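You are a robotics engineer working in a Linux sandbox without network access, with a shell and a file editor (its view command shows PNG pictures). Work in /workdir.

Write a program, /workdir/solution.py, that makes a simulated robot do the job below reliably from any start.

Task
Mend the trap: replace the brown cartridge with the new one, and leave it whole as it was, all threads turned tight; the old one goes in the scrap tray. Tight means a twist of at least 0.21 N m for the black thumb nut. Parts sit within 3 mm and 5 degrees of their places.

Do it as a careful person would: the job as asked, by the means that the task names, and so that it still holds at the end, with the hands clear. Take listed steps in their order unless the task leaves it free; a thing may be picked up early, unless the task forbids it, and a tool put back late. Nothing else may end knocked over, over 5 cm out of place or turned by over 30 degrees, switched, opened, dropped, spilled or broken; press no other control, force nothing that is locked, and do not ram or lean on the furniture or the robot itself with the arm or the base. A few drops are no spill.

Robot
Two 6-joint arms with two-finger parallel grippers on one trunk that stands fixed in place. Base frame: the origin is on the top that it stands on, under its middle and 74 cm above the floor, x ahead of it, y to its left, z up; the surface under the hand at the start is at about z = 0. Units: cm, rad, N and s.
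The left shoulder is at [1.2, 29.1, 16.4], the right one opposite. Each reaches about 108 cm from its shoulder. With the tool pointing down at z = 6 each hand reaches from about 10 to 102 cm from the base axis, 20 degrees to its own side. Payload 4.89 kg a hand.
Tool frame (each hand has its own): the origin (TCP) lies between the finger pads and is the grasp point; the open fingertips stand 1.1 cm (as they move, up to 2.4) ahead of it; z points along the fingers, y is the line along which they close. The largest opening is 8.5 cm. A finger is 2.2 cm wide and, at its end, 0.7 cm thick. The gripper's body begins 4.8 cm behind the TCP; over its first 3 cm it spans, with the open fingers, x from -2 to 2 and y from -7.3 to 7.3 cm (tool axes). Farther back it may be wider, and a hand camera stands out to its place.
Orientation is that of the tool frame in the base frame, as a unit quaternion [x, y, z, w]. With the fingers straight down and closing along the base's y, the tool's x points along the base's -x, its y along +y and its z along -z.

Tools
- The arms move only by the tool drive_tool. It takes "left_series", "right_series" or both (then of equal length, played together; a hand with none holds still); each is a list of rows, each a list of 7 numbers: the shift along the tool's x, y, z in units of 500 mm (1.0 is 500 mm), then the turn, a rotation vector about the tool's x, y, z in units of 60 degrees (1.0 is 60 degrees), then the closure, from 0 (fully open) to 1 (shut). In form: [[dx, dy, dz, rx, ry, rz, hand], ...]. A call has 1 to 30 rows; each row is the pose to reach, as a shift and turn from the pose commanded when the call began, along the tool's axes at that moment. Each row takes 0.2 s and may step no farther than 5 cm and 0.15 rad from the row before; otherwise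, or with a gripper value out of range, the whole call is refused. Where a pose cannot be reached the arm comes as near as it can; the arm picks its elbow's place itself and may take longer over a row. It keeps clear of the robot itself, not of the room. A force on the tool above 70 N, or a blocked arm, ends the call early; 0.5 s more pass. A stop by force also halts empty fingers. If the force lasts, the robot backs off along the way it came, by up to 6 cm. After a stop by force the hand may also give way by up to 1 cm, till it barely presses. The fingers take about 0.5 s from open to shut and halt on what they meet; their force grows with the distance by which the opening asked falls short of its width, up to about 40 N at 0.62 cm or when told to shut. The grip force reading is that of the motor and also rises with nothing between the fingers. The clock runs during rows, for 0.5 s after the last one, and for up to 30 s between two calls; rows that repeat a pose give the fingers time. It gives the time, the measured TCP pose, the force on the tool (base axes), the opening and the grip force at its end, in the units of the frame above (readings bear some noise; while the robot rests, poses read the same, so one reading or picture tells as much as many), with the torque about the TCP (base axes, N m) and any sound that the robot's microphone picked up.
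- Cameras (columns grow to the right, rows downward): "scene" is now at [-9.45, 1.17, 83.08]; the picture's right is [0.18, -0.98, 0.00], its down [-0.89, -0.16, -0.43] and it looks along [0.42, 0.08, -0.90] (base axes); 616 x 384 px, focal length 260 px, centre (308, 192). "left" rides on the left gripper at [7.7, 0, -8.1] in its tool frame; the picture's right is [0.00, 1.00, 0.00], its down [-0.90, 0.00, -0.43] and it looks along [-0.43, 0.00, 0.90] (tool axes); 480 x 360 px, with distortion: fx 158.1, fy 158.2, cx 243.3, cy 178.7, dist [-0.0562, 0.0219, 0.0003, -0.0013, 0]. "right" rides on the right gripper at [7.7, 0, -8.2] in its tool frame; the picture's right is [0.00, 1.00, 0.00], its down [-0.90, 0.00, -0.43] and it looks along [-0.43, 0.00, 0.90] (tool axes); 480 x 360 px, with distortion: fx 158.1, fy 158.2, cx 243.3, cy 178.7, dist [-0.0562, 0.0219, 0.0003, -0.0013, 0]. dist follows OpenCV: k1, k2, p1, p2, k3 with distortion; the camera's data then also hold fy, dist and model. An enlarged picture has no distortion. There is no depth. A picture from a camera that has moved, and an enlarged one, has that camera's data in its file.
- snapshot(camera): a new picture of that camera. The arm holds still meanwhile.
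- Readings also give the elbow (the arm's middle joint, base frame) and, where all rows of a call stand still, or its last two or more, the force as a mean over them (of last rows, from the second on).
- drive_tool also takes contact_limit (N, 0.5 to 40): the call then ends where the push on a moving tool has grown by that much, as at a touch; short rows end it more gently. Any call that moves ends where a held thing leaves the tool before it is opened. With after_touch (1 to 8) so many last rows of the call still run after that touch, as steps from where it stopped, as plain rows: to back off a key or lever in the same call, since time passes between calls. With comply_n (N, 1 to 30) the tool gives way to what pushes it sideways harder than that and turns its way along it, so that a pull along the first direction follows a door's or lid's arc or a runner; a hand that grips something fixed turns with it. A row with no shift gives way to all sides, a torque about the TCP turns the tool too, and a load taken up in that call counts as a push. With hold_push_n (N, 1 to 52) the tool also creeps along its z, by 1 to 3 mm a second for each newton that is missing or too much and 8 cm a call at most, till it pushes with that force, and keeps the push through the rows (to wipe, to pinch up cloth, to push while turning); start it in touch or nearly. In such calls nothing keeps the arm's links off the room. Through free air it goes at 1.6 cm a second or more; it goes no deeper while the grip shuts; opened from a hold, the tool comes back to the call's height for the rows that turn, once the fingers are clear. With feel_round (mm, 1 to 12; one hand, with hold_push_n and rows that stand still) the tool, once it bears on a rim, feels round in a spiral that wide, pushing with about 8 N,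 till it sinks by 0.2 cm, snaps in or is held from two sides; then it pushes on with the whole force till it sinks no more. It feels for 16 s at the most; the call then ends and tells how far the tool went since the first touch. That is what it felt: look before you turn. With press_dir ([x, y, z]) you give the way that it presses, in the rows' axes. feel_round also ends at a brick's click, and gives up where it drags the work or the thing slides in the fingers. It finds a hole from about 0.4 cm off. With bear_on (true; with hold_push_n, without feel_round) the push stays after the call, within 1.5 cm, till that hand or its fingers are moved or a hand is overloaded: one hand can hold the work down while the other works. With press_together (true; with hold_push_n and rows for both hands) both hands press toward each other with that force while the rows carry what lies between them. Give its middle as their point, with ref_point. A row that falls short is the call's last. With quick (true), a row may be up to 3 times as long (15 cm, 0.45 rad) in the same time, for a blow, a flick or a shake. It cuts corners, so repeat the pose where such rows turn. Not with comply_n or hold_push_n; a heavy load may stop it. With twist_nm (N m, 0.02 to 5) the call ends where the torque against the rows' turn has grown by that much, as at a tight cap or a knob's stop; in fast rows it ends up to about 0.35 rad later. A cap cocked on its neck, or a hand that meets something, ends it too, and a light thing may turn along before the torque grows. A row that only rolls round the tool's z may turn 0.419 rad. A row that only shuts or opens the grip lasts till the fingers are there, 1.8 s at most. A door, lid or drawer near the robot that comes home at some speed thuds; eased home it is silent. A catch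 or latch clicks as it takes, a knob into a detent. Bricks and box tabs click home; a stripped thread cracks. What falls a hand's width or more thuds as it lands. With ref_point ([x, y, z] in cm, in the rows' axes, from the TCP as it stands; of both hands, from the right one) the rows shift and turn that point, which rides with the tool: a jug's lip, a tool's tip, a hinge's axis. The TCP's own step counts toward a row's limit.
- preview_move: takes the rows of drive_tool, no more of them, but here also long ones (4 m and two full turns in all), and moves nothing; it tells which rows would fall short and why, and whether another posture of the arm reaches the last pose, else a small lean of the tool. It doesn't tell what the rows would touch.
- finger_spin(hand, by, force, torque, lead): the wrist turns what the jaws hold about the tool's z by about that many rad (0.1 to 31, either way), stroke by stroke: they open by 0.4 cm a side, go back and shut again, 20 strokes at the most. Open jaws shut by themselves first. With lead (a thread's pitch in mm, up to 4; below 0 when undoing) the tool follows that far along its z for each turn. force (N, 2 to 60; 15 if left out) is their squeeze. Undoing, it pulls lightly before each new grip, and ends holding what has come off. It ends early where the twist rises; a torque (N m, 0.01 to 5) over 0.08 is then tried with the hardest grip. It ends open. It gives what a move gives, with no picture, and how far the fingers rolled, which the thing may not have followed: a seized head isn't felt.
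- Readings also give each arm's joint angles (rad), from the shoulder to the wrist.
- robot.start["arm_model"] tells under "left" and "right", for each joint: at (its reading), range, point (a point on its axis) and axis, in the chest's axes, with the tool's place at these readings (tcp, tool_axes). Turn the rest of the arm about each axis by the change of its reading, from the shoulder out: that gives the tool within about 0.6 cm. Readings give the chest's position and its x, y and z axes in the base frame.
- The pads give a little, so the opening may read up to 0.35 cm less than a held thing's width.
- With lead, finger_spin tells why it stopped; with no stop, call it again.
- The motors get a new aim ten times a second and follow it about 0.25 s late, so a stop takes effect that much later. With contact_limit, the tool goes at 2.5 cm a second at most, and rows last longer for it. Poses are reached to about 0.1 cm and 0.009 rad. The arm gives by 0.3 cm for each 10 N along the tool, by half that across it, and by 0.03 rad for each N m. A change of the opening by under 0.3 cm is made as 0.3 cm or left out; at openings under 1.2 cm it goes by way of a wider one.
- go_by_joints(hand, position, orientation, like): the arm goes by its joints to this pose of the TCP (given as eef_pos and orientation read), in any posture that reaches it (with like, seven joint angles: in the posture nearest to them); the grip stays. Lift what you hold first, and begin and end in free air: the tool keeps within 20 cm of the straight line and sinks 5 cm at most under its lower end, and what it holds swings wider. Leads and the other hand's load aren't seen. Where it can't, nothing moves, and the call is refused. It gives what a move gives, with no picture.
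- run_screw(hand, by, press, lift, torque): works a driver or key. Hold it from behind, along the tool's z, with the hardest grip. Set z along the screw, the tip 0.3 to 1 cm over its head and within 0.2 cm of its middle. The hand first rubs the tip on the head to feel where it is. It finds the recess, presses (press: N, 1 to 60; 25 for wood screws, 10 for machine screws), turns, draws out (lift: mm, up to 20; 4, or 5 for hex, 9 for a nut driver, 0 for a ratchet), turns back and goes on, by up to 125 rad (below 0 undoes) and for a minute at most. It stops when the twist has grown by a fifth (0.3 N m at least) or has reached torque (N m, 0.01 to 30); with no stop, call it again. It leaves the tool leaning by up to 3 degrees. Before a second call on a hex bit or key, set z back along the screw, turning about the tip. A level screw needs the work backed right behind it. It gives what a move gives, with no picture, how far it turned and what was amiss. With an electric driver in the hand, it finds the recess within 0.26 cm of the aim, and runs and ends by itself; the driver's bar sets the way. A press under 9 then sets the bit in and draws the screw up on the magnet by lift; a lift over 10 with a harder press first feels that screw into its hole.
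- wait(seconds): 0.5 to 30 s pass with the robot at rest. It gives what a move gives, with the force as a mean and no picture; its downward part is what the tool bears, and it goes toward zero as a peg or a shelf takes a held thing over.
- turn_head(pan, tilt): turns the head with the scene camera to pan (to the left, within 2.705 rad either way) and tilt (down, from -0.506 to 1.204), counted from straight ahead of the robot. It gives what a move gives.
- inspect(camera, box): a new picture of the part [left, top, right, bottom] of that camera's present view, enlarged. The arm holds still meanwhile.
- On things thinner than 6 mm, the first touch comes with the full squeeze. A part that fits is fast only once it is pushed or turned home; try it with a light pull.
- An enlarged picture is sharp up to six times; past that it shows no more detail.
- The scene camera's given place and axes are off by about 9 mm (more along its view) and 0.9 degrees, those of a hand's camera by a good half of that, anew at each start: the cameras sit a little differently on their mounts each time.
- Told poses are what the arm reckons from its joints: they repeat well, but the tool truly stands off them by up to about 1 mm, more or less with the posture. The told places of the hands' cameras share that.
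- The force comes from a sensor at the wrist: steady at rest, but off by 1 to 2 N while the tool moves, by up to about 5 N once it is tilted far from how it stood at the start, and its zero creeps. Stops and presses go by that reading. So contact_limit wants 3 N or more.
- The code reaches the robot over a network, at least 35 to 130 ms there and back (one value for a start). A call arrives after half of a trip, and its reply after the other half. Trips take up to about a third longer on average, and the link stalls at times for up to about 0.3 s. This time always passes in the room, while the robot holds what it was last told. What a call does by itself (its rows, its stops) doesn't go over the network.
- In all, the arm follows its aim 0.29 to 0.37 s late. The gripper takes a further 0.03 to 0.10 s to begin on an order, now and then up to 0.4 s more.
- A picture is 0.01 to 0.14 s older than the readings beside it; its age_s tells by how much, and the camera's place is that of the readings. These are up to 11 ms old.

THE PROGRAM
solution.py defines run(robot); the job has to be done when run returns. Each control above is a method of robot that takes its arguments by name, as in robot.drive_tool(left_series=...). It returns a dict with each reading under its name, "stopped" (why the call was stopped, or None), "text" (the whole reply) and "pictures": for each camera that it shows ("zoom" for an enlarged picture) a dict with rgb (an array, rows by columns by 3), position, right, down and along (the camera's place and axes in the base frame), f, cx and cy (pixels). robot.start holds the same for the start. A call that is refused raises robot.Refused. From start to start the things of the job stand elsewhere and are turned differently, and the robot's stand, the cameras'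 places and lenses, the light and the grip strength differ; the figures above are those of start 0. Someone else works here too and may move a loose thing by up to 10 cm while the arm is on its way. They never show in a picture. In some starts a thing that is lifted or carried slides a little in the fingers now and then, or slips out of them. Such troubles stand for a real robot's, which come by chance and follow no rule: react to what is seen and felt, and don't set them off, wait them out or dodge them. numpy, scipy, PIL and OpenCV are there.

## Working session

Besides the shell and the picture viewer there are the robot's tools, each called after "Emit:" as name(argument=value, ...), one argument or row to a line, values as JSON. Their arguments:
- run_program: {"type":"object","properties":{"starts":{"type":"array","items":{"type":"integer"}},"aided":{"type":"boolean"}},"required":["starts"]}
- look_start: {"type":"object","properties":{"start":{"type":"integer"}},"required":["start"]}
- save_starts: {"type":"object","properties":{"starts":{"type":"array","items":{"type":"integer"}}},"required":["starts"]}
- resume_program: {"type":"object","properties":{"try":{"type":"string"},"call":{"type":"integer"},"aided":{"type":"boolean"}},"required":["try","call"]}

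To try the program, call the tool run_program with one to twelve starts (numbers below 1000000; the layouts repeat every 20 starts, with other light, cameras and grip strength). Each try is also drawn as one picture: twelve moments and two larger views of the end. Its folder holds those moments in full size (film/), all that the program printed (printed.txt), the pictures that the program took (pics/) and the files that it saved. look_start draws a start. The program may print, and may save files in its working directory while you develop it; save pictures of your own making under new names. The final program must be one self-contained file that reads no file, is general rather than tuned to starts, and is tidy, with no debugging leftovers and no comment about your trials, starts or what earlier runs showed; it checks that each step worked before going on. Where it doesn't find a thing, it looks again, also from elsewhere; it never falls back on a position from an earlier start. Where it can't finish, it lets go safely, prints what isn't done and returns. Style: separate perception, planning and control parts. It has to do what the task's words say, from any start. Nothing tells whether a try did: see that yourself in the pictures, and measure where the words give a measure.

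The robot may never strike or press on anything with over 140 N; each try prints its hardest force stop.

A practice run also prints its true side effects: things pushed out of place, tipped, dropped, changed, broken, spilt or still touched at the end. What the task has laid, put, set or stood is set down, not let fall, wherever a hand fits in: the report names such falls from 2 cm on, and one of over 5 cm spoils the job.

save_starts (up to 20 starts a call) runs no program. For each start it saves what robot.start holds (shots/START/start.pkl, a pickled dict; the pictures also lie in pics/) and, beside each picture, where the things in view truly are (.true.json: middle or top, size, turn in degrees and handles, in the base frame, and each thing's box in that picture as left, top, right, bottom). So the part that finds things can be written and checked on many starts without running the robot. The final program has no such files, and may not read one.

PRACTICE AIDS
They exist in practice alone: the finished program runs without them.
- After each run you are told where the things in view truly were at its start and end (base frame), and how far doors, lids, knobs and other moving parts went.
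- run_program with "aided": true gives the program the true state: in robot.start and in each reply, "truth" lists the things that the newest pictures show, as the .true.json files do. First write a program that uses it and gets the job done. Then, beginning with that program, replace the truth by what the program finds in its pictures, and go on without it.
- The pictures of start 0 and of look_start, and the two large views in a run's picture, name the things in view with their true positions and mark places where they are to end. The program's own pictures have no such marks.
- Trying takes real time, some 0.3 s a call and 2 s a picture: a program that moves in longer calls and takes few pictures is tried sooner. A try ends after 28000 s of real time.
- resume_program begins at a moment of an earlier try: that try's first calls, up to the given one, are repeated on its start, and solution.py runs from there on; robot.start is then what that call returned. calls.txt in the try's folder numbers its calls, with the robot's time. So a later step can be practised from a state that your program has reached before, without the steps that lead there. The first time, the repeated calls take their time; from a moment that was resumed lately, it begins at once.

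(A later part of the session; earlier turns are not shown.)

```bash
cd /workdir && sed -n 288,325p src/f_job.py; cat src/e_ctl.py
```

```text
            raise Setback(f"the {kind.name} sticks")

    def fetch(self, part):
        """Take a part that lies about, looking again on the way in case it has been moved."""
        hand, kind = self.hand, part.kind
        hand.jaws(kind.opening)
        for _ in range(5):
            place, axis = part.solid.centre, part.solid.length_axis
            yaw = self.choose_yaw(part, grasp_point(kind, part.solid), YAWS if axis is None else aligned_yaws(heading(axis)))
            if yaw is None:
                break
            self.travel(place, yaw, OVERVIEW)
            view = self.eyes.from_hand(place, 14.0)
            self.refresh(view)
            if not self.sight(part, view, place, 12.0):
                break
            if apart(part.place, place) > 1.0:
                continue
            hand.move(at(part.place, hand.aim[2]))
            if hand.lower(part.solid.top + 6.0, slow=0):
                break
            place = part.place
            close = self.eyes.from_hand(place, max(kind.half) + 3.0)
            if not self.sight(part, close, place, 1.5) or apart(part.place, place) > 1.0:
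                continue
            axis = part.solid.length_axis
            askew = 0.0 if axis is None else wrap(heading(axis) - hand.yaw, np.pi)
            if abs(askew) < 0.3:
                if askew:
                    hand.move(None, hand.yaw + askew)
                return self.pick(part, part.solid)
        part.forget(part.place)
        raise Setback(f"the hand cannot get at the {kind.name}")

    def release(self, position, yaw):
        """Lower the carried part until it rests, and let go of it."""
        hand, part = self.hand, self.carried
        self.travel(position, yaw, OVERVIEW if part.lean else None)


# ======================================================================================
# Control
# ======================================================================================

FULL_OPENING = 8.5
STROKE = 2.8         # the wrist rolls this far to either side of its middle
SHORT_STROKE = 2.4   # a turn that leaves half a turn of that range for choosing the grip
GIVE = 0.03          # cm that the arm gives along the tool for each newton


class Setback(Exception):
    """A step did not work; it may be tried again."""


class Slipped(Setback):
    """The held part has left the fingers."""


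class Hand:
    """One arm and its gripper, moved to poses given by position, yaw and lean."""

    def __init__(self, robot, side):
        self.robot, self.side = robot, side
        self.held_width = None
        self.note(robot.start)
        self.closure = float(np.clip(1 - self.width / FULL_OPENING, 0, 1))
        self.yaw = self.lean = 0.0
        self.resync(self.yaw)

    def note(self, reply):
        side = self.side
        self.position = np.array(reply[f"{side}_eef_pos"], float)
        self.axes = Rotation.from_quat(reply[f"{side}_orientation"]).as_matrix()
        self.width = reply[f"{side}_width"]
        self.force = np.array(reply.get(f"{side}_mean force", reply[f"{side}_contact_force"]), float)
        self.wrist = reply[f"{side}_joint angles"][-1]
        return reply

    def resync(self, near_yaw):
        """Take the measured pose for the commanded one, as after a stop."""
        self.aim, self.aim_axes = self.position.copy(), self.axes
        self.yaw = near_yaw + wrap(heading(self.axes[:, 1]) - np.pi / 2 - near_yaw)

    def _series(self, rows):
        return {f"{self.side}_series": [[*map(float, np.r_[shift / 50, turn / np.radians(60)]), self.closure]
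                                        for shift, turn in rows]}

    def _drive(self, rows, **guards):
        return self.note(self.robot.drive_tool(**self._series(rows), **guards)).get("stopped")

    def _check_hold(self):
        if self.held_width and self.width < 0.5 * self.held_width:
            self.held_width = None
            raise Slipped("the part slipped out of the fingers")

    def _row(self, pose):
        """The shift and turn from the commanded pose to this one, going the way the yaw goes."""
        turn = Rotation.from_matrix(self.aim_axes.T @ tool_axes(*pose[3:])).as_rotvec()
        if abs(pose[3] - self.yaw) > 2 and (turn @ self.aim_axes[2]) * (pose[3] - self.yaw) < 0:
            turn = turn * (1 - 2 * np.pi / np.linalg.norm(turn))
        return (pose[:3] - self.aim) @ self.aim_axes, turn

    @staticmethod
    def _way(start, end, step, turn):
        count = max(1, int(np.ceil(max(np.linalg.norm(end[:3] - start[:3]) / step,
                                       np.linalg.norm(end[3:] - start[3:]) / turn))))
        return list(np.linspace(start, end, count + 1)[1:])

    def glide(self, position=None, yaw=None, lean=None, step=4.0, rest=1, **guards):
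        """Move straight to a pose. Returns why the move was stopped, if it was."""
        start = np.r_[self.aim, self.yaw, self.lean]
        end = np.r_[self.aim if position is None else position,
                    self.yaw if yaw is None else yaw, self.lean if lean is None else lean]
        way = self._way(start, end, step, 0.135) + [end] * rest
        stopped = None
        while way and not stopped:
            poses, way, before = way[:30], way[30:], self.yaw
            stopped = self._drive([self._row(pose) for pose in poses], **guards)
            self.aim, (self.yaw, self.lean) = poses[-1][:3], poses[-1][3:]
            self.aim_axes = tool_axes(self.yaw, self.lean)
            if stopped or "hold_push_n" in guards:
                self.resync((before + self.yaw) / 2)
            self._check_hold()
        return stopped

    def move(self, position=None, yaw=None, lean=None, step=4.0):
        """Move through free air."""
        rolling = position is None and lean is None and not self.lean
        position, yaw = self.aim if position is None else position, self.yaw if yaw is None else yaw
        stopped = self.roll(yaw) if rolling else self.glide(position, yaw, lean, step)
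        if not stopped and self._miss() > 0.2:
            self.resync(self.yaw)
            stopped = self.glide(position, yaw, lean, step)
        if stopped or self._miss() > 0.6:
            self.resync(self.yaw)
            raise Setback(f"the arm did not get where it should ({stopped or 'out of reach'})")

    def _miss(self):
        """How far the tool, or a point 10 cm from it, is from where it was sent."""
        askew = Rotation.from_matrix(self.axes.T @ self.aim_axes).magnitude()
        return max(np.linalg.norm(self.position - self.aim), 10 * askew)

    def settle(self):
        """Take out what the arm's friction has left between the aim and the measured place."""
        aim = self.aim
        if apart(self.position, aim) > 0.08:
            self.glide(aim + 0.6 * at(aim - self.position, 0))
            self.aim = aim

    def lower(self, z, limit=4.0, slow=2.5):
        """Go straight down to a height, the last part slowly. Returns whether it touched first."""
        if self.aim[2] > z + slow + 0.5 and self.glide(at(self.aim, z + slow), step=0.5, rest=0,
                                                       contact_limit=limit):
            return True
        return bool(self.glide(at(self.aim, z), step=0.25, contact_limit=limit))

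    def roll(self, yaw, pitch=0.0, step=0.41, **guards):
        """Turn about the upright tool's axis, rising by a thread's pitch for each turn."""
        start, count = self.yaw, max(1, int(np.ceil(abs(yaw - self.yaw) / step)))
        turns = np.r_[np.linspace(0, yaw - start, count + 1)[1:], yaw - start]
        stopped = self._drive([(-UP * turn * pitch / (2 * np.pi), -UP * turn) for turn in turns], **guards)
        self.aim = self.aim + UP * turns[-1] * pitch / (2 * np.pi)
        self.aim_axes, self.yaw = self.aim_axes @ spin(-turns[-1]), yaw
        if stopped:
            self.rest()
            self.resync((start + yaw) / 2)
        self._check_hold()
        return stopped

    def rest(self):
        """Stand still for a moment, so that the arm and the fingers catch up."""
        return self._drive([(np.zeros(3), np.zeros(3))] * 3)

    def roll_range(self):
        """The least and the greatest yaw for a stroke of the wrist where the hand now is."""
        middle = self.yaw + self.wrist
        return middle - STROKE, middle + STROKE

    def jaws(self, opening):
        self.held_width = None
        self.closure = float(np.clip(1 - opening / FULL_OPENING, 0, 1))
        if self.rest():
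            self.resync(self.yaw)

    def grip(self, width, slack=0.35):
        """Shut the fingers. Returns whether they hold something of that width."""
        self.jaws(0)
        if abs(self.width - width) <= slack:
            self.held_width = width
        return self.held_width is not None

    def pull(self, shift):
        """The force with which the held part resists a small shift; the hand then goes back."""
        start = self.aim
        self.glide(rest=2)
        place, force, way = self.position, self.force, shift / np.linalg.norm(shift)
        self.glide(start + shift, step=0.15, rest=2)
        felt = (force - self.force) @ way
        shortfall = (shift - (self.position - place)) @ way
        self.glide(start)
        return (felt + shortfall / GIVE) / 2

    def feel_in(self):
        """Feel round under a light push until the held part sinks in or is held from two sides."""
        self.glide(rest=2, hold_push_n=10, feel_round=4)

    def reaches(self, poses):
        """Whether the arm can go through these (position, yaw, lean) in turn."""
        start, rows = np.r_[self.aim, self.yaw, self.lean], []
        for position, yaw, lean in poses:
            end = np.r_[position, yaw, lean]
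            rows += [self._row(pose) for pose in self._way(start, end, 15.0, 1.0)]
            start = end
        return "every row is in reach" in self.robot.preview_move(**self._series(rows[:30]))["text"]


class Eyes:
    """Takes enlarged pictures of a place with the hand's camera or the scene camera."""

    def __init__(self, robot, hand):
        self.robot, self.hand = robot, hand
        self.hand_mount, self.scene_mount = np.zeros(6), np.zeros(6)
        start = robot.start["pictures"][hand.side]
        self._lens = start
        self._eye = (np.array(start["position"]) - hand.position) @ hand.axes
        self._axes = np.array([start[key] for key in ("right", "down", "along")]) @ hand.axes
        self._scene = robot.start["pictures"]["scene"]

    def turn_head(self, pan, tilt):
        self.hand.note(self.robot.turn_head(pan=pan, tilt=tilt))
        self._scene = self.robot.snapshot(camera="scene")["pictures"]["scene"]

    def _zoom(self, camera, whole, pixel, half_height):
        rows, columns = whole["rgb"].shape[:2]
        half = np.array([columns, rows]) * np.clip(half_height / rows, 1 / 12, 0.5)
        middle = np.clip(pixel, half, np.array([columns, rows]) - half)
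        frame = [int(value) for value in np.r_[middle - half, middle + half]]
        return self.robot.inspect(camera=camera, box=frame)["pictures"]["zoom"]

    def from_hand(self, point, reach):
        hand, lens = self.hand, self._lens
        local = self._axes @ ((point - hand.position) @ hand.axes - self._eye)
        depth = max(local[2], 1.0)
        pixel = lens["f"] * local[:2] / depth + (lens["cx"], lens["cy"])
        picture = self._zoom(hand.side, lens, pixel, lens["f"] * reach / depth)
        return View(picture, self.hand_mount, finger_solids(hand.position, hand.axes, hand.width))

    def from_head(self, point, reach):
        whole = View(self._scene, self.scene_mount)
        picture = self._zoom("scene", self._scene, whole.project(point), whole.scale(point) * reach)
        return View(picture, self.scene_mount)
```

```bash
cd /workdir && cat src/c_parts.py; cat dev/slips.py dev/spy.py dev/measure.py dev/sub.py tmp/park.py
```

```text
# ---- Loose parts ----------------------------------------------------------------------

def ramp(value, low, high):
    return np.clip((value - low) / (high - low), 0, 1)


def circle(solid, radius, height, count):
    """Points round a cylinder's axis, at a height above its foot end."""
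    a = np.linspace(0, 2 * np.pi, count, endpoint=False)
    return solid.to_base(np.c_[radius * np.cos(a), radius * np.sin(a), 0 * a + height - solid.half[2]])


def level_grid(reach, step):
    steps = np.arange(-reach, reach + step / 2, step)
    return np.array([(x, y, 0.0) for x in steps for y in steps])


def disc(radius):
    return cv2.getStructuringElement(cv2.MORPH_ELLIPSE, (2 * round(radius) + 1,) * 2)


def clue_maps(view, kind, scale, others):
    """Maps of the thinned edges' directions and of narrow blue lines, from blurred to sharp.
    The outlines of the other solids are no clues."""
    image = cv2.GaussianBlur(view.image, (0, 0), max(scale / 30, 0.3))
    if kind is NUT:     # its bright ribs would drown its outline
        image = cv2.morphologyEx(image, cv2.MORPH_OPEN, disc(0.2 * scale))
    steepness = edge_directions(image, 1.0) @ np.array([1, 1j])
    gradient = 2e4 * np.sqrt(steepness)
    crests = cv2.Canny(np.int16(gradient.real), np.int16(gradient.imag), 1, 1, L2gradient=True) > 0
    faintest = (0.025 if kind in (HOOD, NEW) else 0.1) * min(1.0, np.sqrt(12 / scale))
    edges = edge_directions(image, faintest) * crests[..., None]
    blue = np.maximum(np.log((image[..., 2] + 12) / (image[..., 0] + 12)), -0.05)
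    lines = ramp(cv2.morphologyEx(blue, cv2.MORPH_TOPHAT, disc(0.5 * scale)), 0.03, 0.12)
    seen, maps = view.open_to(view.eye) > view.cover(others, round(0.2 * scale), filled=False), []
    for blur in np.maximum(np.array([0.18, 0.1, 0.06]) * scale, 1.0):
        clues = cv2.GaussianBlur(np.float32(np.dstack([2.5 * blur * edges, lines]) * seen[..., None]), (0, 0), blur)
        clues[..., :2] /= np.maximum(np.linalg.norm(clues[..., :2], axis=-1, keepdims=True), 1)
        maps.append(clues)
    return maps


def expected_clues(view, kind, solid, spacing):
    """The points at which a part gives clues, and the weights of the maps' values there."""
    bodies, runs = [solid.piece(*NUT_HEAD) if kind is NUT else solid], []
    if kind is BAR and solid.upright:
        bodies += [drum(BAR_HOLE, solid.top - 0.01, solid.top, solid.to_base(np.array([x, 0, 0])))
                   for x in (-STUD_OFFSET, STUD_OFFSET)]
    for body in bodies:
        points, directions, on_outline = body.edges(view.eye, spacing * np.clip(body.half[0] / 2.5, 0.5, 1))
        keep = on_outline | (kind in (NEW, HOOD))
        runs.append((body.to_base(points[keep]), directions[keep] @ body.axes.T))
    points, directions = map(np.vstack, zip(*runs))
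    u, v = (view.project(points + 0.01 * directions) - view.project(points)).T
    length = np.hypot(u, v) + 1e-9
    weights = np.c_[v * v - u * u, -2 * u * v, 0 * u] / length[:, None] / length.sum()
    if kind is not HOOD:
        return points, weights
    band = circle(solid, *HOOD_BAND, int(18 / spacing))
    return np.vstack([points, band]), np.vstack([0.7 * weights, np.tile([0, 0, 0.6 / len(band)], (len(band), 1))])


def best_shift(view, clues, kind, solid, shifts, spacing):
    """The part shifted to where it fits the clues best, as (fit, solid); by chance the fit is 0."""
    points, weights = expected_clues(view, kind, solid, spacing)
    values = view.sample(view.project(points + shifts[:, None]), clues, cv2.BORDER_CONSTANT)
    fits = np.einsum("spk,pk->s", values, weights)
    return fits.max(), solid.moved(shifts[fits.argmax()])


def fittest(options):
    return max(options, key=lambda option: option[0])


def rough_poses(view, clues, kind, places, poses):
    """For each patch of the places and each rest pose, the best fitting place and yaw, best first."""
    patches = np.unique(np.round((places - places.mean(axis=0)) / 5), axis=0, return_inverse=True)[1].ravel()
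    guesses = []
    for spots in (places[patches == patch] for patch in range(patches.max() + 1)):
        middle = spots.mean(axis=0)
        for pose in poses:
            yaws = [0.0] if pose.length_axis is None else np.radians(np.arange(0, 180, 15))
            guesses.append(fittest(best_shift(view, clues, kind, pose.moved(middle, yaw), spots - middle, 0.5)
                                   for yaw in yaws))
    return [solid for _, solid in sorted(guesses, key=lambda guess: -guess[0])]


def refined(view, maps, kind, solid):
    """The pose shifted and turned to fit ever sharper maps, as (fit, solid)."""
    for clues, step in zip(maps, (0.15, 0.07, 0.025)):
        yaws = [0.0] if solid.length_axis is None else 0.4 * step * np.arange(-2, 3)
        fit, solid = fittest(best_shift(view, clues, kind, solid.moved(yaw=yaw), level_grid(3 * step, step), 0.25)
                             for yaw in yaws)
    return fit, solid


def colours_of(view, solid, mask):
    """The colours within the solid's outline, and those of a strip round it."""
    pad = max(2, round(0.2 * view.scale(solid.centre)))
    inner = cv2.erode(view.cover([solid], 0), np.ones((pad + 1, pad + 1))) & mask
    strip = (view.cover([solid], 3 * pad) - view.cover([solid], pad)) & mask
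    return view.image[inner > 0], view.image[strip > 0]


def ribbing(view, solid):
    """How clearly a cartridge's ribs show: the share of the stripes on its side that has their pitch."""
    eye = (view.eye - solid.centre) @ solid.axes
    seen = np.arccos(min(solid.half[0] / np.hypot(eye[0], eye[1]), 0.999))
    a, z = np.meshgrid(np.arctan2(eye[1], eye[0]) + np.linspace(-0.7, 0.7, 60) * seen, np.linspace(-0.7, 0.7, 12))
    pixels = view.project(solid.to_base(np.stack([np.cos(a), np.sin(a), z], axis=-1) * solid.half))
    log = np.log(view.sample(pixels).mean(axis=-1) + 12)
    stripes = (log - ndimage.gaussian_filter1d(log, 4, axis=1)).mean(axis=0)
    return np.sqrt(2) * abs(np.mean(stripes * np.exp(1j * RIBS * a[0]))) / (stripes.std() + 0.002)


def bore_agrees(view, clues, solid):
    """How well the end of a cartridge that shows agrees with its pose: only the foot has a bore."""
    eye = (view.eye - solid.centre) @ solid.axes
    if abs(eye[2]) - solid.half[2] < 0.12 * np.linalg.norm(eye):
        return 0.5
    height = solid.half[2] * (1 + np.sign(eye[2]))
    fit, mouth = best_shift(view, clues, NEW, solid.piece(BORE, height - 0.01, height), level_grid(0.3, 0.1), 0.25)
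    within, beside = (view.sample(view.project(circle(mouth, radius, 0.0, 24))).mean(axis=-1)
                      for radius in (0.6 * BORE, 1.5 * BORE))
    bore = ramp(fit, 0.2, 0.5) * ramp(np.quantile(within, 0.3) / np.median(beside), 0.95, 0.85)
    return bore if eye[2] < 0 else 1 - bore


def brass_agrees(view, solid):
    """How well the brass in the picture agrees with a nut's pose: its collar is brass, its top black."""
    collar = view.cover([solid.piece(*NUT_COLLAR)], 0) > 0
    top = np.zeros_like(collar)
    if (view.eye - solid.centre) @ solid.axes[:, 2] > solid.half[2]:
        collar &= view.cover([solid.piece(*NUT_HEAD)], 0) == 0
        top = view.cover([solid.piece(0.95, 1.79, 1.8)], 0) > view.cover([solid.piece(0.5, 1.79, 1.8)], 0)
    red, _, blue = shares(view.image[collar | top])
    brass = ramp(red - blue, 0.06, 0.16)
    return np.where(collar[collar | top], brass, 1 - brass).sum() / max(len(brass), 1)


def likeness(view, clues, kind, solid, mask):
    """How far, from 0 to 1, the colours and marks in the picture are those of a part in this pose."""
    inside, around = colours_of(view, solid.piece(*NUT_HEAD) if kind is NUT else solid, mask)
    if min(len(inside), len(around)) < 20:
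        return 0.0
    red, _, blue = np.quantile(shares(inside), 0.5, axis=1)
    brightness = np.median(inside.mean(axis=1)) / np.median(around.mean(axis=1))
    if kind is BAR:
        return ramp(is_red(inside).mean() - is_red(around).mean(), 0.3, 0.7)
    if kind is OLD:
        return ramp(red - blue, 0.08, 0.15) * ramp(brightness, 0.95, 0.75)
    if kind is NUT:
        black = np.ptp(shares(inside), axis=0) < 0.12
        return (ramp(brightness, 0.9, 0.7) * ramp(black.mean(), 0.1, 0.3) * ramp(blue - red, 0.09, 0.05)
                * (0.5 + 0.5 * brass_agrees(view, solid)))
    if kind is HOOD:
        return ramp(brightness, 0.5, 0.7) * ramp(brightness, 1.7, 1.35)
    return (ramp(abs(red - blue), 0.16, 0.1) * ramp(brightness, 0.55, 0.8)
            * (0.5 + 0.5 * ramp(ribbing(view, solid), 0.3, 0.6)) * (0.8 + 0.2 * bore_agrees(view, clues, solid)))


def find_part(view, kind, places, poses, others):
    """The best sighting, as (merit, solid), of a part that rests on one of these places in one of
    these poses, clear of the other solids."""
    sightings = [(0.0, None)]
    places = places[view.shows(view.project(places + kind.half[2] * UP), view.open_to(view.eye))]
    if len(places):
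        maps = clue_maps(view, kind, view.scale(np.median(places, axis=0) + kind.half[2] * UP), others)
        guesses = (guess for guess in rough_poses(view, maps[0], kind, places, poses)
                   if not any(guess.runs_into(other) for other in others))
        for fit, solid in (refined(view, maps, kind, guess) for guess in islice(guesses, 24)):
            merit = fit * likeness(view, maps[1], kind, solid, view.open_to(solid.centre, others))
            sightings.append((merit * (1.0 if solid.upright else 0.8 if kind is HOOD else 0.9), solid))
    return fittest(sightings)


# ---- Everything else on the bench -----------------------------------------------------

def bare_bench(view, place, reach, known):
    """Points of the bench round a place, and which of them are bare: part of the one wide, smooth
    surface in the picture, or hidden by the known solids."""
    scale = 4
    points, colours, seen = view.from_above(place, reach, 0.0, scale)
    log = cv2.GaussianBlur(np.log(colours + 12), (0, 0), 0.8)
    slope = np.sqrt((cv2.Sobel(log, -1, 1, 0) ** 2 + cv2.Sobel(log, -1, 0, 1) ** 2).mean(-1)) / 8
    hidden = seen & view.shows(view.project(points), view.cover(known, round(1.3 * view.scale(at(place, 0)))))
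    rough = cv2.morphologyEx(np.uint8((slope > 0.028) & ~hidden), cv2.MORPH_CLOSE, np.ones((7, 7)))
    regions, _ = ndimage.label((rough == 0) & seen)
    bare = regions == 1 + np.bincount(regions.ravel(), minlength=2)[1:].argmax()
    return points, ~ndimage.binary_opening(~bare, np.ones((5, 5)))

_dropped = []; _travel = Job.travel
def _travel2(self, *a, **k):
    part, h = self.carried, self.hand
    if not hasattr(self, 'rng'):
        self.rng = np.random.default_rng(int(abs(self.robot.start['pictures']['scene']['rgb'][::7, ::7].astype(float).sum())) % 100000)
        self.victims = [self.parts[i] for i in self.rng.choice(6, _DROPS, replace=False, p=_ODDS)]
    if part in self.victims and part not in _dropped and not part.lean:
        _dropped.append(part); self.rise(OVERVIEW)
        room = self.room(part).including([self.tray]); lean = self.rng.choice([0.8, 1.0, 1.2]); z = 9.0 if part.kind is not BAR else 11.0
        held = part.kind.standing((0, 0), -z)
        spot = next((s for s in islice(parking_spots(room, [], part.kind, held, lean, self.trap.place), 60) if self.can_go(*s, 1.0, [(*s, lean)])), None)
        if spot:
            _say('DROP', part.kind.name, lean, spot)
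            _travel(self, spot[0], spot[1], OVERVIEW); h.move(lean=lean); h.lower(z, slow=0); h.jaws(8.5); h.move(at(h.aim, 15)); h.move(lean=0.0); h.jaws(0)
            raise Slipped('injected')
    return _travel(self, *a, **k)
Job.travel = _travel2
_DROPS, _ODDS = 4, [0.2, 0.2, 0.1, 0.2, 0.1, 0.2]


# ---------------- development only ----------------
import json as _json, traceback as _tb, time as _time
_log = open('log.txt', 'w'); _pics = open('pics.jsonl', 'w')
def _say(*a): print(*a, file=_log, flush=True)
_NAMES = {'black thumb nut': 'nut', 'red clamp bar': 'bar', 'clear trap hood': 'hood', 'brown cartridge': 'old', 'new cartridge': 'new', 'scrap tray': 'tray'}
class _Spy:
    def __init__(s, robot): s.r = robot; s.start = robot.start; s.Refused = robot.Refused; s.n = 0; s.truth = []; s.t = 0; s.job = None
    def __getattr__(s, name):
        f = getattr(s.r, name)
        def call(**kw):
            r = f(**kw); s.n += 1; s.t = r.get('time', s.t)
            rows = kw.get('right_series'); g = {k: v for k, v in kw.items() if not k.endswith('series')}
            extra = [l for l in r['text'].split('\n') if not l.startswith(('left', 'right', 'chest', 'head', 'time'))]
            if name == 'inspect':
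                s.truth = [x for x in r.get('truth', []) if x['name'] in _NAMES and 'centre' in x]
                z = r['pictures']['zoom']; h = s.job.hand; e = s.job.eyes
                _pics.write(_json.dumps(dict(n=s.n, camera=kw['camera'], eye=list(z['position']), f=z['f'], cx=z['cx'], truth=s.truth, pos=h.position.tolist(), axes=h.axes.tolist(), width=h.width,
                    mount=(e.scene_mount if kw['camera'] == 'scene' else e.hand_mount).tolist(), trap=s.job.trap and [*s.job.trap.place[:2], s.job.trap.yaw]), default=float) + '\n'); _pics.flush()
                _say(f'  {s.n} inspect', kw['camera'], [(_NAMES[x['name']], x['centre'], x['yaw'], x['tilt']) for x in s.truth])
            elif name == 'preview_move':
                if 'every row' not in r['text']: _say(f'  {s.n} preview', r['text'][:150])
            elif 'right_eef_pos' in r:
                _say(f'  {s.n} t={s.t} {name[:5]} {len(rows) if rows else ""} {g or ""} p={r["right_eef_pos"]} j7={r["right_joint angles"][6]:.2f} w={r["right_width"]} F={r.get("right_mean force", r["right_contact_force"])} Tz={r["right_torque"][2]}', str(extra)[:330] if extra else '')
            return r
        return call
def _trace(cls, names, result=False):
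    for n in names:
        def w(f=getattr(cls, n), n=n):
            def g(self, *a, **k):
                show = lambda x: x.kind.name if isinstance(x, Part) else np.round(x, 2).tolist() if isinstance(x, (np.ndarray, float)) else '' if isinstance(x, View) else str(x)[:80]
                if not result: _say(f'> {n}', *[show(x) for x in a])
                r = f(self, *a, **k)
                if result: _say(f'= {n}', *[show(x) for x in a], '->', show(r))
                return r
            return g
        setattr(cls, n, w())
_trace(Job, ['lay_aside', 'scrap', 'fit', 'fetch', 'set_down', 'insert', 'start_nut', 'run_down', 'snug', 'level', 'fasten', 'check', 'search', 'feel_for', 'recover', 'pick', 'grip_aslant', 'knock_flat', 'release', 'unscrew', 'lift_off', 'turn_nut', 'let_go', 'refresh', 'take_upright'])
_sinit = Exception.__init__
def _sb(self, msg): _sinit(self, msg); _say('! SETBACK', msg); _setbacks.append(f'{_spy.n}:{msg}')
Setback.__init__ = _sb; _setbacks = []
_trace(Job, ['height_at', 'measure_trap', 'choose_yaw', 'parking_spot'], True); _trace(Hand, ['pull'], True)
_find, _cal, _run, _init = find_part, calibrate, run, Job.__init__
_KEY = {NUT: 'nut', BAR: 'bar', HOOD: 'hood', OLD: 'old', NEW: 'new'}
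def find_part(view, kind, places, *a):
    t0 = _time.process_time(); q, s = _find(view, kind, places, *a); d = ''
    if s is not None:
        T = sorted([x for x in _spy.truth if _NAMES[x['name']] == _KEY[kind]], key=lambda x: apart(x['centre'], s.centre))
        d = f"{np.round(s.centre, 2).tolist()} z{np.round(s.axes[:, 2], 2).tolist()}" + (f" err {apart(T[0]['centre'], s.centre):.2f} tilt {T[0]['tilt']}" if T else '')
    _say('# find', kind.name, len(places), round(float(q), 2), d, f'{_time.process_time() - t0:.1f}s')
    return q, s
def calibrate(views, *a):
    r = _cal(views, *a); _say('# cal', len(views), np.round(r[0], 3).tolist(), np.round(r[1].place[:2], 2).tolist(), round(r[1].yaw, 3), round(r[2], 2)); return r
def _init2(self, robot): _spy.job = self; _init(self, robot)
Job.__init__ = _init2
def run(robot):
    global _spy
    _spy = _Spy(robot)
    try:
        _run(_spy)
        if _setbacks: print(_setbacks[:6])
    except Exception as e:
        _say(_tb.format_exc()); print('EXC', repr(e)[:200])
        try:
            h = _spy.job.hand; _spy.inspect(camera='right', box=[0, 0, 480, 360]); h.jaws(h.width + 1.4); h.move(at(h.aim, 25)); _spy.inspect(camera='right', box=[0, 0, 480, 360]); h.move(at(h.aim, 36)); h.move(RIGHT_ASIDE); _spy.job.eyes.from_head(WORKPLACE, 28)
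        except Exception as e: _say(_tb.format_exc())

_check = Job.check
def _check2(self):
    _check(self); h = self.hand; out = []
    for nut in self.nuts:
        h.jaws(NUT.opening); self.grip_nut(nut, -2); T = []
        self.eyes.from_hand(h.position - 2 * UP, 12)
        for k in range(3):
            T.append(h.robot.drive_tool(**h._series([(np.zeros(3), UP * 0.04), (np.zeros(3), UP * 0.08)]))['right_torque'][2]); h.rest(); h.resync(h.yaw)
        self.eyes.from_hand(h.position - 2 * UP, 12); out.append([round(t * 100) for t in T])
    _say('TORQUES', out); print(out)
Job.check = _check2
def sub(f,a,b):
    f='/workdir/src/'+f+'.py' if '/' not in f else f
    s=open(f).read(); assert s.count(a)==1,(f,a,s.count(a)); open(f,'w').write(s.replace(a,b))
import sys; sys.path.insert(0,'dev'); from lab import *
import time
g=load(*ALL); globals().update({k:v for k,v in g.items() if not k.startswith('__')})
def job_of(d):
    R=shots(d,g); r0=R[0]; last=[r for r in R if r['trap']][0]
    J=Job.__new__(Job); J.nuts=[Part(NUT,s,NUT.seat) for s in (-1,1)]; J.bar,J.hood,J.old=(Part(k,0,k.seat) for k in (BAR,HOOD,OLD)); J.new=Part(NEW); J.parts=[*J.nuts,J.bar,J.hood,J.old,J.new]
    J.trap=Trap(at(last['trap'],0),last['trap'][2]); sc=r0['view']()
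    m=calibrate([sc],J.trap,SCENE_MOUNT_ERROR,[1e-4]*3)[0]; sc.remount(m); J.tray=find_tray(sc,WORKPLACE,WORK_REACH)
    c=[x for x in r0['truth'] if x['name']=='new cartridge'][0]['centre']; J.new.solid=NEW.standing(c); J.new.place=np.array(c)
    J.bench=Room.from_bare(*bare_bench(sc,WORKPLACE,WORK_REACH,J.solids()+[J.tray])); return J
def draw(J,room,marks=()):
    im=cv2.applyColorMap(np.uint8(np.clip(room.heights*9+40*(room.heights>0),0,255)),cv2.COLORMAP_VIRIDIS)[:,:,::-1]; im=cv2.resize(im,None,fx=2,fy=2,interpolation=0)
    for p,yaw,col in marks:
        u=lambda p: tuple(int(v) for v in ((p[:2]-room.corner)*4)[::-1])
        cv2.circle(im,u(p),2,col,-1); cv2.line(im,u(p),u(p+2*spin(yaw)[:,0]),col,1)
    return im[::-1,::-1].copy()
if __name__=='__main__':
    ims=[]
    for d in sys.argv[1:]:
        J=job_of(d); J.nuts[0].foot=None; room=J.room(J.nuts[0]).including([J.tray]); out=[]
        for kind in (NUT,HOOD,NEW):
            marks=[]
            for i,pose in enumerate(kind.rest_poses()[:4]):
                pose=pose.moved(yaw=0); held=pose.moved(-grasp_point(kind,pose)); t=time.time()
                S=list(islice(parking_spots(room,[],kind,held,0.0,J.trap.place),60)); out.append(f'{kind.name[:3]}{i}:{len(S)}({time.time()-t:.0f}s)')
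                if i:
                    _,_,second,h2=tipping_grip(pose,0.0); S2=list(islice(parking_spots(room,[],kind,h2,second,J.trap.place),60)); out[-1]+=f'>{len(S2)}'
                if i: marks+=[(p,y,[(255,0,0),(255,255,255),(255,128,0)][i-1]) for p,y in S]
            ims.append(draw(J,room,marks))
        print(d,*out)
    sheet(ims,3 if len(ims)<4 else 6)
```

```bash
cd /workdir && cat src/b_see.py; cat tmp/lg.py; cat dev/lab.py
```

```text
# ======================================================================================
# Perception
# ======================================================================================

HAND_MOUNT_ERROR = np.array([0.4] * 3 + [0.012] * 3)
SCENE_MOUNT_ERROR = np.array([1.0] * 3 + [0.016] * 3)


class View:
    """An undistorted picture with its camera; hiders are solids that block the sight."""

    def __init__(self, picture, mount=np.zeros(6), hiders=()):
        self.told_eye = np.array(picture["position"], float)
        self.told_axes = np.array([picture[key] for key in ("right", "down", "along")], float)
        self.focal = float(picture["f"])
        self.middle = np.array([picture["cx"], picture["cy"]], float)
        self.image = white_balanced(cv2.GaussianBlur(np.float32(picture["rgb"]), (0, 0), 0.8))
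        self.hiders = list(hiders)
        self.remount(mount)

    def remount(self, mount):
        """Correct the told camera by a shift and a rotation vector, both in its own axes."""
        self.eye = self.told_eye + mount[:3] @ self.told_axes
        self.axes = Rotation.from_rotvec(mount[3:]).as_matrix() @ self.told_axes

    def project(self, points):
        local = (points - self.eye) @ self.axes.T
        return local[..., :2] / np.maximum(local[..., 2:], 0.5) * self.focal + self.middle

    def scale(self, point):
        """Pixels per cm at a point."""
        return self.focal / max((point - self.eye) @ self.axes[2], 0.5)

    def sample(self, pixels, image=None, border=cv2.BORDER_REPLICATE):
        image = self.image if image is None else image
        if not pixels.size:
            return np.zeros(pixels.shape[:-1] + image.shape[2:], image.dtype)
        grid = np.float32(pixels).reshape(len(pixels), -1, 2)
        values = cv2.remap(image, grid, None, cv2.INTER_LINEAR, borderMode=border)
        return values.reshape(pixels.shape[:-1] + image.shape[2:])

    def cover(self, solids, margin=3, filled=True):
        """The mask of the pixels that the solids, or only their outlines, cover."""
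        mask = np.zeros(self.image.shape[:2], np.uint8)
        for solid in solids:
            hull = cv2.convexHull(np.int32(np.round(self.project(solid.corners()))))
            if filled:
                cv2.fillConvexPoly(mask, hull, 1)
            cv2.polylines(mask, [hull], True, 1, 2 * margin + 1)
        return mask

    def open_to(self, target, others=()):
        """The mask of the pixels where nothing stands before the target point."""
        reach = np.linalg.norm(target - self.eye)
        nearer = [s for s in others if np.linalg.norm(s.centre - self.eye) < reach]
        mask = 1 - self.cover(self.hiders + nearer)
        mask[:3] = mask[-3:] = mask[:, :3] = mask[:, -3:] = 0
        return mask

    def shows(self, pixels, mask):
        """Which pixels lie in the mask; those outside the picture count as its border."""
        columns, rows = np.moveaxis(np.clip(np.round(pixels), 0, np.array(mask.shape[::-1]) - 1).astype(int), -1, 0)
        return mask[rows, columns] > 0

    def takes_in(self, solid, others):
        """Whether the view would show nearly all of the solid."""
        return self.shows(self.project(solid.corners()), self.open_to(solid.centre, others)).mean() > 0.8

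    def from_above(self, place, reach, z, scale):
        """The level plane at height z round a place: its points, their colours, which are seen."""
        steps = np.arange(-reach, reach, 1 / scale)
        x, y = np.meshgrid(place[0] + steps, place[1] + steps, indexing="ij")
        points = np.stack([x, y, np.full_like(x, z)], axis=-1)
        pixels = self.project(points)
        blur = 0.45 * self.scale(at(place, z)) / scale
        image = cv2.GaussianBlur(self.image, (0, 0), blur) if blur > 0.8 else self.image
        return points, self.sample(pixels, image), self.shows(pixels, self.open_to(self.eye))


def white_balanced(image):
    """The image with its grey things, which are most of it, made truly grey."""
    pixels = image[::4, ::4].reshape(-1, 3) + 4
    spread = np.ptp(pixels, axis=1) / pixels.max(axis=1)
    grey = pixels[spread <= max(0.3, np.quantile(spread, 0.2))]
    return image / np.median(grey / grey.mean(axis=1, keepdims=True), axis=0).astype(np.float32)


def shares(colours):
    """Red, green and blue as parts of their sum."""
    return np.moveaxis((colours + 3) / (colours + 3).sum(axis=-1, keepdims=True), -1, 0)


def is_red(colours):
    red, green, blue = shares(colours)
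    return (red > 0.5) & (green - blue < 0.4 * (red - blue))


def is_yellow(colours):
    red, green, blue = shares(colours)
    return (red - blue > 0.22) & (green - blue > 0.42 * (red - blue))


def edge_directions(image, floor):
    """Per pixel, the cosine and sine of twice the gradient's angle, fading where it is faint."""
    log = np.log(image + 12)
    du, dv = cv2.Sobel(log, -1, 1, 0) / 8, cv2.Sobel(log, -1, 0, 1) / 8
    field = np.stack([(du * du - dv * dv).sum(-1), (2 * du * dv).sum(-1)], axis=-1)
    return field / ((du * du + dv * dv).sum(-1, keepdims=True) + floor ** 2)


# ---- Fitting solids to edges ----------------------------------------------------------

@dataclass
class Trace:
    """Points on a solid's edges (in its own axes), their pixels and the edges' normals there."""
    points: np.ndarray
    pixels: np.ndarray
    normals: np.ndarray

    def __getitem__(self, keep):
        return Trace(self.points[keep], self.pixels[keep], self.normals[keep])

    def misses(self, view, solid):
        """How far, in pixels, the solid's edges pass by the traced ones."""
        return ((view.project(solid.to_base(self.points)) - self.pixels) * self.normals).sum(axis=1)


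def expected_edges(view, solid, mask, outline=True, top=False):
    """Where the solid's outline and the rim of its top show in the view."""
    points, directions, on_outline = solid.edges(view.eye)
    on_top = solid.to_base(points)[:, 2] > solid.top - 0.05
    keep = (on_outline & outline) | (on_top & top)
    points, directions = points[keep], directions[keep]
    pixels = view.project(solid.to_base(points))
    along = view.project(solid.to_base(points + 0.01 * directions)) - pixels
    normals = along[:, ::-1] * [1, -1] / (np.linalg.norm(along, axis=1, keepdims=True) + 1e-9)
    return Trace(points, pixels, normals)[view.shows(pixels, mask)]


def snapped(view, trace, reach, faintest=0.03):
    """The trace moved onto the nearest clear edges within reach; points with none are left out."""
    steps = np.arange(-reach - 2, reach + 3)
    across = steps[None, :, None, None] * trace.normals[:, None, None]
    along = np.arange(-2, 3)[None, None, :, None] * (trace.normals[:, ::-1] * [1, -1])[:, None, None]
    profiles = view.sample(trace.pixels[:, None, None] + across + along).mean(axis=2)
    level = np.linalg.norm(profiles, axis=-1).mean(axis=1, keepdims=True) + 30
    slope = np.linalg.norm(profiles[:, 2:] - profiles[:, :-2], axis=-1) / level
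    before, here, after = slope[:, :-2], slope[:, 1:-1], slope[:, 2:]
    nearness = np.exp(-0.5 * (steps[2:-2] / (0.6 * reach)) ** 2)
    merit = np.minimum(here, 0.25) * nearness * ((here > before) & (here >= after) & (here > faintest))
    best = np.arange(len(merit)), merit.argmax(axis=1)
    bend = np.minimum(before[best] - 2 * here[best] + after[best], -1e-9)
    offsets = steps[2:-2][best[1]] + np.clip(0.5 * (before[best] - after[best]) / bend, -0.5, 0.5)
    moved = Trace(trace.points, trace.pixels + offsets[:, None] * trace.normals, trace.normals)
    return moved[merit[best] > 0]


def trap_edges(view, solids):
    """The edges of the whole trap that show in the view, by the solid's number."""
    traces = {}
    for number in (0, 2, 4, 5, 6):
        mask = view.open_to(view.eye) * (1 - view.cover(solids[number + 1:]))
        traces[number] = expected_edges(view, solids[number], mask, number >= 4, number <= 4)
    return traces


def slid_into_place(view, traces, reach):
    """The traces shifted and scaled as a whole to where they match the picture's edges best."""
    pixels = np.vstack([trace.pixels for trace in traces.values()])[::2]
    normals = np.vstack([trace.normals for trace in traces.values()])[::2]
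    wanted = np.c_[normals[:, 0] ** 2 - normals[:, 1] ** 2, 2 * normals[:, 0] * normals[:, 1]]
    field = edge_directions(cv2.GaussianBlur(view.image, (0, 0), 1.5), 0.02)
    steps = np.linspace(-reach, reach, 2 * int(reach / 2) + 1)
    shifts = np.stack(np.meshgrid(steps, steps), axis=-1).reshape(-1, 2)
    middle, options = pixels.mean(axis=0), []
    for size in (0.95, 0.975, 1.0, 1.025, 1.05):
        moved = (middle + size * (pixels - middle))[None] + shifts[:, None]
        match = (view.sample(moved, field) * wanted).sum(axis=(1, 2))
        options.append((match.max(), size, shifts[match.argmax()]))
    _, size, shift = max(options, key=lambda option: option[0])
    return {number: Trace(t.points, middle + size * (t.pixels - middle) + shift, t.normals)
            for number, t in traces.items()}


def calibrate(views, trap, mount_error, trap_error):
    """Fit the camera's mount and the trap's pose together to views of the whole trap.

    Returns both, and the share of the trap's edges that the worst view bears out."""
    guess = np.r_[np.zeros(6), trap.place[:2], trap.yaw]
    error = np.r_[mount_error, trap_error]

    def arranged(values):
        for view in views:
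            view.remount(values[:6])
        return Trap(at(values[6:8], 0), values[8])

    def residuals(values, found):
        solids = arranged(values).whole()
        return np.concatenate([trace.misses(view, solids[number]) for view, number, trace in found]
                              + [(values - guess) / error])

    values = guess
    for stage, reach in enumerate((7, 7, 4, 3)):
        solids, found = arranged(values).whole(), []
        for view in views:
            traces = trap_edges(view, solids)
            if sum(len(trace.points) for trace in traces.values()) < 60:
                return values[:6], trap, 0.0
            if stage == 0:
                slack = 2.5 * np.hypot(mount_error[0], trap_error[0])
                traces = slid_into_place(view, traces, min(slack * view.scale(solids[4].centre), 60))
            found += [(view, number, snapped(view, trace, reach)) for number, trace in traces.items()]
        values = least_squares(residuals, values, args=(found,), x_scale=error, loss="cauchy",
                               f_scale=0.25 * reach, max_nfev=30).x
    trap = arranged(values)
    return values[:6], trap, min(trap_support(view, trap) for view in views)


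def trap_support(view, trap, numbers=(0, 2, 4, 5, 6), reach=2):
    """The share of the edges of these solids of the whole trap that the view bears out."""
    traces = [trace for number, trace in trap_edges(view, trap.whole()).items() if number in numbers]
    found = sum(len(snapped(view, trace, reach).points) for trace in traces)
    return found / max(sum(len(trace.points) for trace in traces), 1)


# ---- Coloured things ------------------------------------------------------------------

def coloured_patches(view, place, reach, z, test):
    """The patches of a colour in the plane at height z, the largest first, each as its bounding
    rectangle: middle, length, width and direction."""
    scale = 5
    points, colours, seen = view.from_above(place, reach, z, scale)
    mask = cv2.morphologyEx(np.uint8(test(colours) & seen), cv2.MORPH_CLOSE, np.ones((3, 3)))
    count, labels, stats, _ = cv2.connectedComponentsWithStats(mask)
    patches = []
    for label in 1 + np.argsort(-stats[1:count, cv2.CC_STAT_AREA])[:8]:
        middle, (a, b), angle = cv2.minAreaRect(np.float32(points[labels == label][:, :2]))
        patches.append((at(middle, z), max(a, b), min(a, b), np.radians(angle + 90 * (a < b))))
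    return patches


def spot_traps(view, place, reach):
    """Rough poses of what may be the whole trap, going by the red of its bar."""
    patches = coloured_patches(view, place, reach, BAR.seat + BAR.height / 2, is_red)
    return [Trap(at(middle, 0), wrap(yaw - np.pi / 2, np.pi) + np.pi / 2)
            for middle, length, width, yaw in patches if 4.5 < length < 14 and 1.3 < width < 5]


def find_tray(view, place, reach):
    for middle, length, width, yaw in coloured_patches(view, place, reach, 0.8 * TRAY_RIM, is_yellow):
        if abs(length - 2 * TRAY_HALF[0]) < 2.5 and abs(width - 2 * TRAY_HALF[1]) < 2.5:
            return box(*TRAY_HALF, 0.0, TRAY_RIM, middle, yaw)
    return None
import sys,re,ast
d,a,b=sys.argv[1],int(sys.argv[2]),int(sys.argv[3]); keep=sys.argv[4].split(',') if len(sys.argv)>4 else []; full=len(sys.argv)>5
n=0; prev=None; pv=0
for l in open(f'runs/{d}/log.txt'):
    l=l.rstrip(); m=re.match(r'  (\d+) ',l)
    if m: n=int(m[1])
    if not a<=n<=b: continue
    if ' inspect ' in l:
        T=ast.literal_eval(l[l.index('['):]); l=l[:l.index('[')]+' '.join(f'{t[0]}{t[1]}y{t[2]:.0f}t{t[3]}' for t in T if t[0] in keep)
    elif ' preview ' in l:
        pv+=1
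        if pv>2: continue
        l=l[:150]
    elif m:
        if not full and 'stopped' not in l: prev=l; continue
    if not ' preview ' in l and pv: 
        if pv>2: print(f'   ..{pv} previews')
        pv=0
    if l.startswith('# find') and not any(k in l for k in keep): continue
    l=re.sub(r"\[-1.83, .*3.4\]","ALL",l); l=re.sub(r"Solid\(.*","",l); l=re.sub(r"; the commanded.*","",l); l=re.sub(r" t=[\d.]+ drive","",l); l=re.sub(r"\(array\((.*)\), (.....).*\)",r"\1 \2",l)
    if prev and not full and l.startswith(('>','!')): print('   @',re.search(r'p=.*w=\S+',prev)[0]); prev=None
    print(l[:170])
import sys, json, glob, os, numpy as np, cv2
sys.path.insert(0,'/workdir/src')
def pic(f):
    f=f[:-4] if f.endswith('.png') else f
    p=json.load(open(f+'.json')); p['rgb']=cv2.imread(f+'.png')[:,:,::-1].copy(); return p
def load(*names):
    g={}
    for n in names: exec(compile(open(f'/workdir/src/{n}.py').read(),n,'exec'),g)
    return g
def sheet(ims,cols,out='/workdir/tmp/a.png',w=None):
    if not ims: return
    if w: ims=[cv2.resize(i,(w,int(round(i.shape[0]*w/i.shape[1]))),interpolation=cv2.INTER_AREA) for i in ims]
    H=max(i.shape[0] for i in ims); W=max(i.shape[1] for i in ims); o=[]
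    for i in ims:
        c=np.zeros((H,W,3),np.uint8); c[:i.shape[0],:i.shape[1]]=i if i.ndim==3 else i[...,None]; o.append(c)
    while len(o)%cols: o.append(np.zeros_like(o[0]))
    cv2.imwrite(out,np.vstack([np.hstack(o[i:i+cols]) for i in range(0,len(o),cols)])[:,:,::-1])
def dots(im,uv,col,k=1):
    for p in np.reshape(uv,(-1,2)):
        if np.all(np.isfinite(p)) and np.abs(p).max()<5000: cv2.circle(im,(int(round((p[0]+.5)*k*16-8)),int(round((p[1]+.5)*k*16-8))),16,col,-1,cv2.LINE_AA,4)
def label(im,s,y=14): cv2.putText(im,s,(3,y),0,0.45,(255,255,0),1,cv2.LINE_AA)
KEY={'black thumb nut':'NUT','red clamp bar':'BAR','clear trap hood':'HOOD','brown cartridge':'OLD','new cartridge':'NEW'}
def shots(d,g):
    """records of a spied run with their View"""
    fs=sorted(glob.glob(d+'/pics/*_zoom.png')); R=[json.loads(l) for l in open(d+'/pics.jsonl')]; fs=fs[len(fs)-len(R):]
    for f,r in zip(fs,R):
        r['file']=f
        r['view']=lambda r=r,f=f: g['View'](pic(f),np.array(r['mount']),g['finger_solids'](np.array(r['pos']),np.array(r['axes']),r['width']) if r['camera']!='scene' else ())
    return R
def show(v,k=1,gain=None):
    im=v.image*(gain or min(3,170/np.quantile(v.image,0.9))); im=np.clip(im,0,255).astype(np.uint8)
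    return cv2.resize(im,None,fx=k,fy=k,interpolation=cv2.INTER_CUBIC) if k!=1 else im
ALL=('a_model','b_see','c_parts','d_plan','e_ctl','f_job')
```

```bash
cd /workdir && ls runs | tr '\n' ' '; ls runs/020_start32; cat tmp/park2.py; cat tmp/sl.py
```

```text
002_start0 003_start0 004_start0 005_start0 006_start0 007_start0 008_start0 009_start0 010_start1 010_start11 010_start12 010_start13 010_start17 010_start19 010_start2 010_start4 010_start5 010_start7 010_start8 010_start9 011_start0 011_start7 012_start0 012_start3 013_start11 013_start2 014_start11 015_start10 015_start11 015_start12 015_start14 015_start15 015_start17 015_start2 015_start3 015_start5 015_start6 015_start8 015_start9 016_start5 017_start0 017_start1 017_start13 017_start14 017_start16 017_start19 017_start2 017_start3 017_start4 017_start5 017_start6 017_start7 018_start20 018_start21 018_start22 018_start23 018_start24 018_start25 019_start26 019_start27 019_start28 019_start29 019_start30 020_start27 020_start32 020_start33 020_start34 020_start35 020_start36 020_start37 020_start38 calls.txt
film
film.png
log.txt
pics
pics.jsonl
printed.txt
solution.py
from park import *
ims=[]
for d in sys.argv[1:]:
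    J=job_of(d); J.nuts[0].foot=None; room=J.room(J.nuts[0]).including([J.tray]); out=[]
    for kind,z in ((NUT,2.3),(HOOD,4.0)):
      for lean in np.radians([-35,55]):
        spots=level_grid(26.,1.)+at(J.trap.place,z); spots=spots[room.gap(spots,0.)>kind.half[1]+1]; n=m=0; marks=[]
        for yaw in YAWS[1::2]:
            ok=spots[room.clearance(spots,yaw,kind.opening,lean)>0.7]; n+=len(ok)
            ok=[p for p in ok if room.lets_lean(p,yaw,lean)]; m+=len(ok); marks+=[(p,yaw+np.pi*(lean<0),(255,0,0)) for p in ok[::5]]
        out.append(f'{kind.name[:3]}{np.degrees(lean):.0f}:{n}/{m}'); ims.append(draw(J,room,marks))
    print(d,*out)
sheet(ims,4)
import sys,re,ast,glob,numpy as np
K={'thumb nut':'nut','clamp bar':'bar','hood':'hood','brown cartridge':'old','new cartridge':'new'}
n=0
for f in sorted(glob.glob('runs/0[12]*/log.txt')):
    L=open(f).read().split('\n'); n+=any('inspect scene' in l for l in L)
    for i,l in enumerate(L):
        if 'SETBACK the part slipped' in l:
            p=[x for x in L[:i] if ' p=[' in x][-1]; st=[x for x in L[:i] if x.startswith(('> lay_aside','> fit','> scrap','> start_nut'))][-1]
            k=next((v for a,v in K.items() if a in st),'old'); nx=next((x for x in L[i:] if ' inspect ' in x and f"'{k}'" in x),'[]')
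            T=[t[1:] for t in ast.literal_eval(nx[nx.index('['):]) if t[0]==k]
            print(f.split('/')[1],st[2:],p.split()[0],re.search(r'p=\[.*?\]',p)[0],T)
print(n)
```

```bash
cd /workdir && time python3 tmp/park.py runs/017_start7 runs/020_start32 runs/020_start37
```

```text
runs/017_start7 thu0:60(0s) thu1:44(1s)>4 thu2:2(1s)>53 thu3:42(1s)>4 hoo0:60(0s) hoo1:49(0s)>11 hoo2:11(0s)>56 hoo3:41(0s)>13 new0:60(0s) new1:47(1s)>3 new2:4(0s)>55 new3:50(1s)>3
runs/020_start32 thu0:60(0s) thu1:21(1s)>2 thu2:1(1s)>28 thu3:21(0s)>2 hoo0:60(0s) hoo1:31(0s)>11 hoo2:10(0s)>30 hoo3:22(0s)>11 new0:60(0s) new1:27(0s)>3 new2:3(0s)>31 new3:27(0s)>3
runs/020_start37 thu0:60(0s) thu1:26(1s)>3 thu2:0(1s)>29 thu3:25(0s)>3 hoo0:60(0s) hoo1:36(0s)>6 hoo2:6(0s)>39 hoo3:29(0s)>8 new0:60(0s) new1:31(1s)>3 new2:3(0s)>37 new3:30(1s)>3
real	0m27.536s
user	0m26.895s
sys	0m0.275s
```

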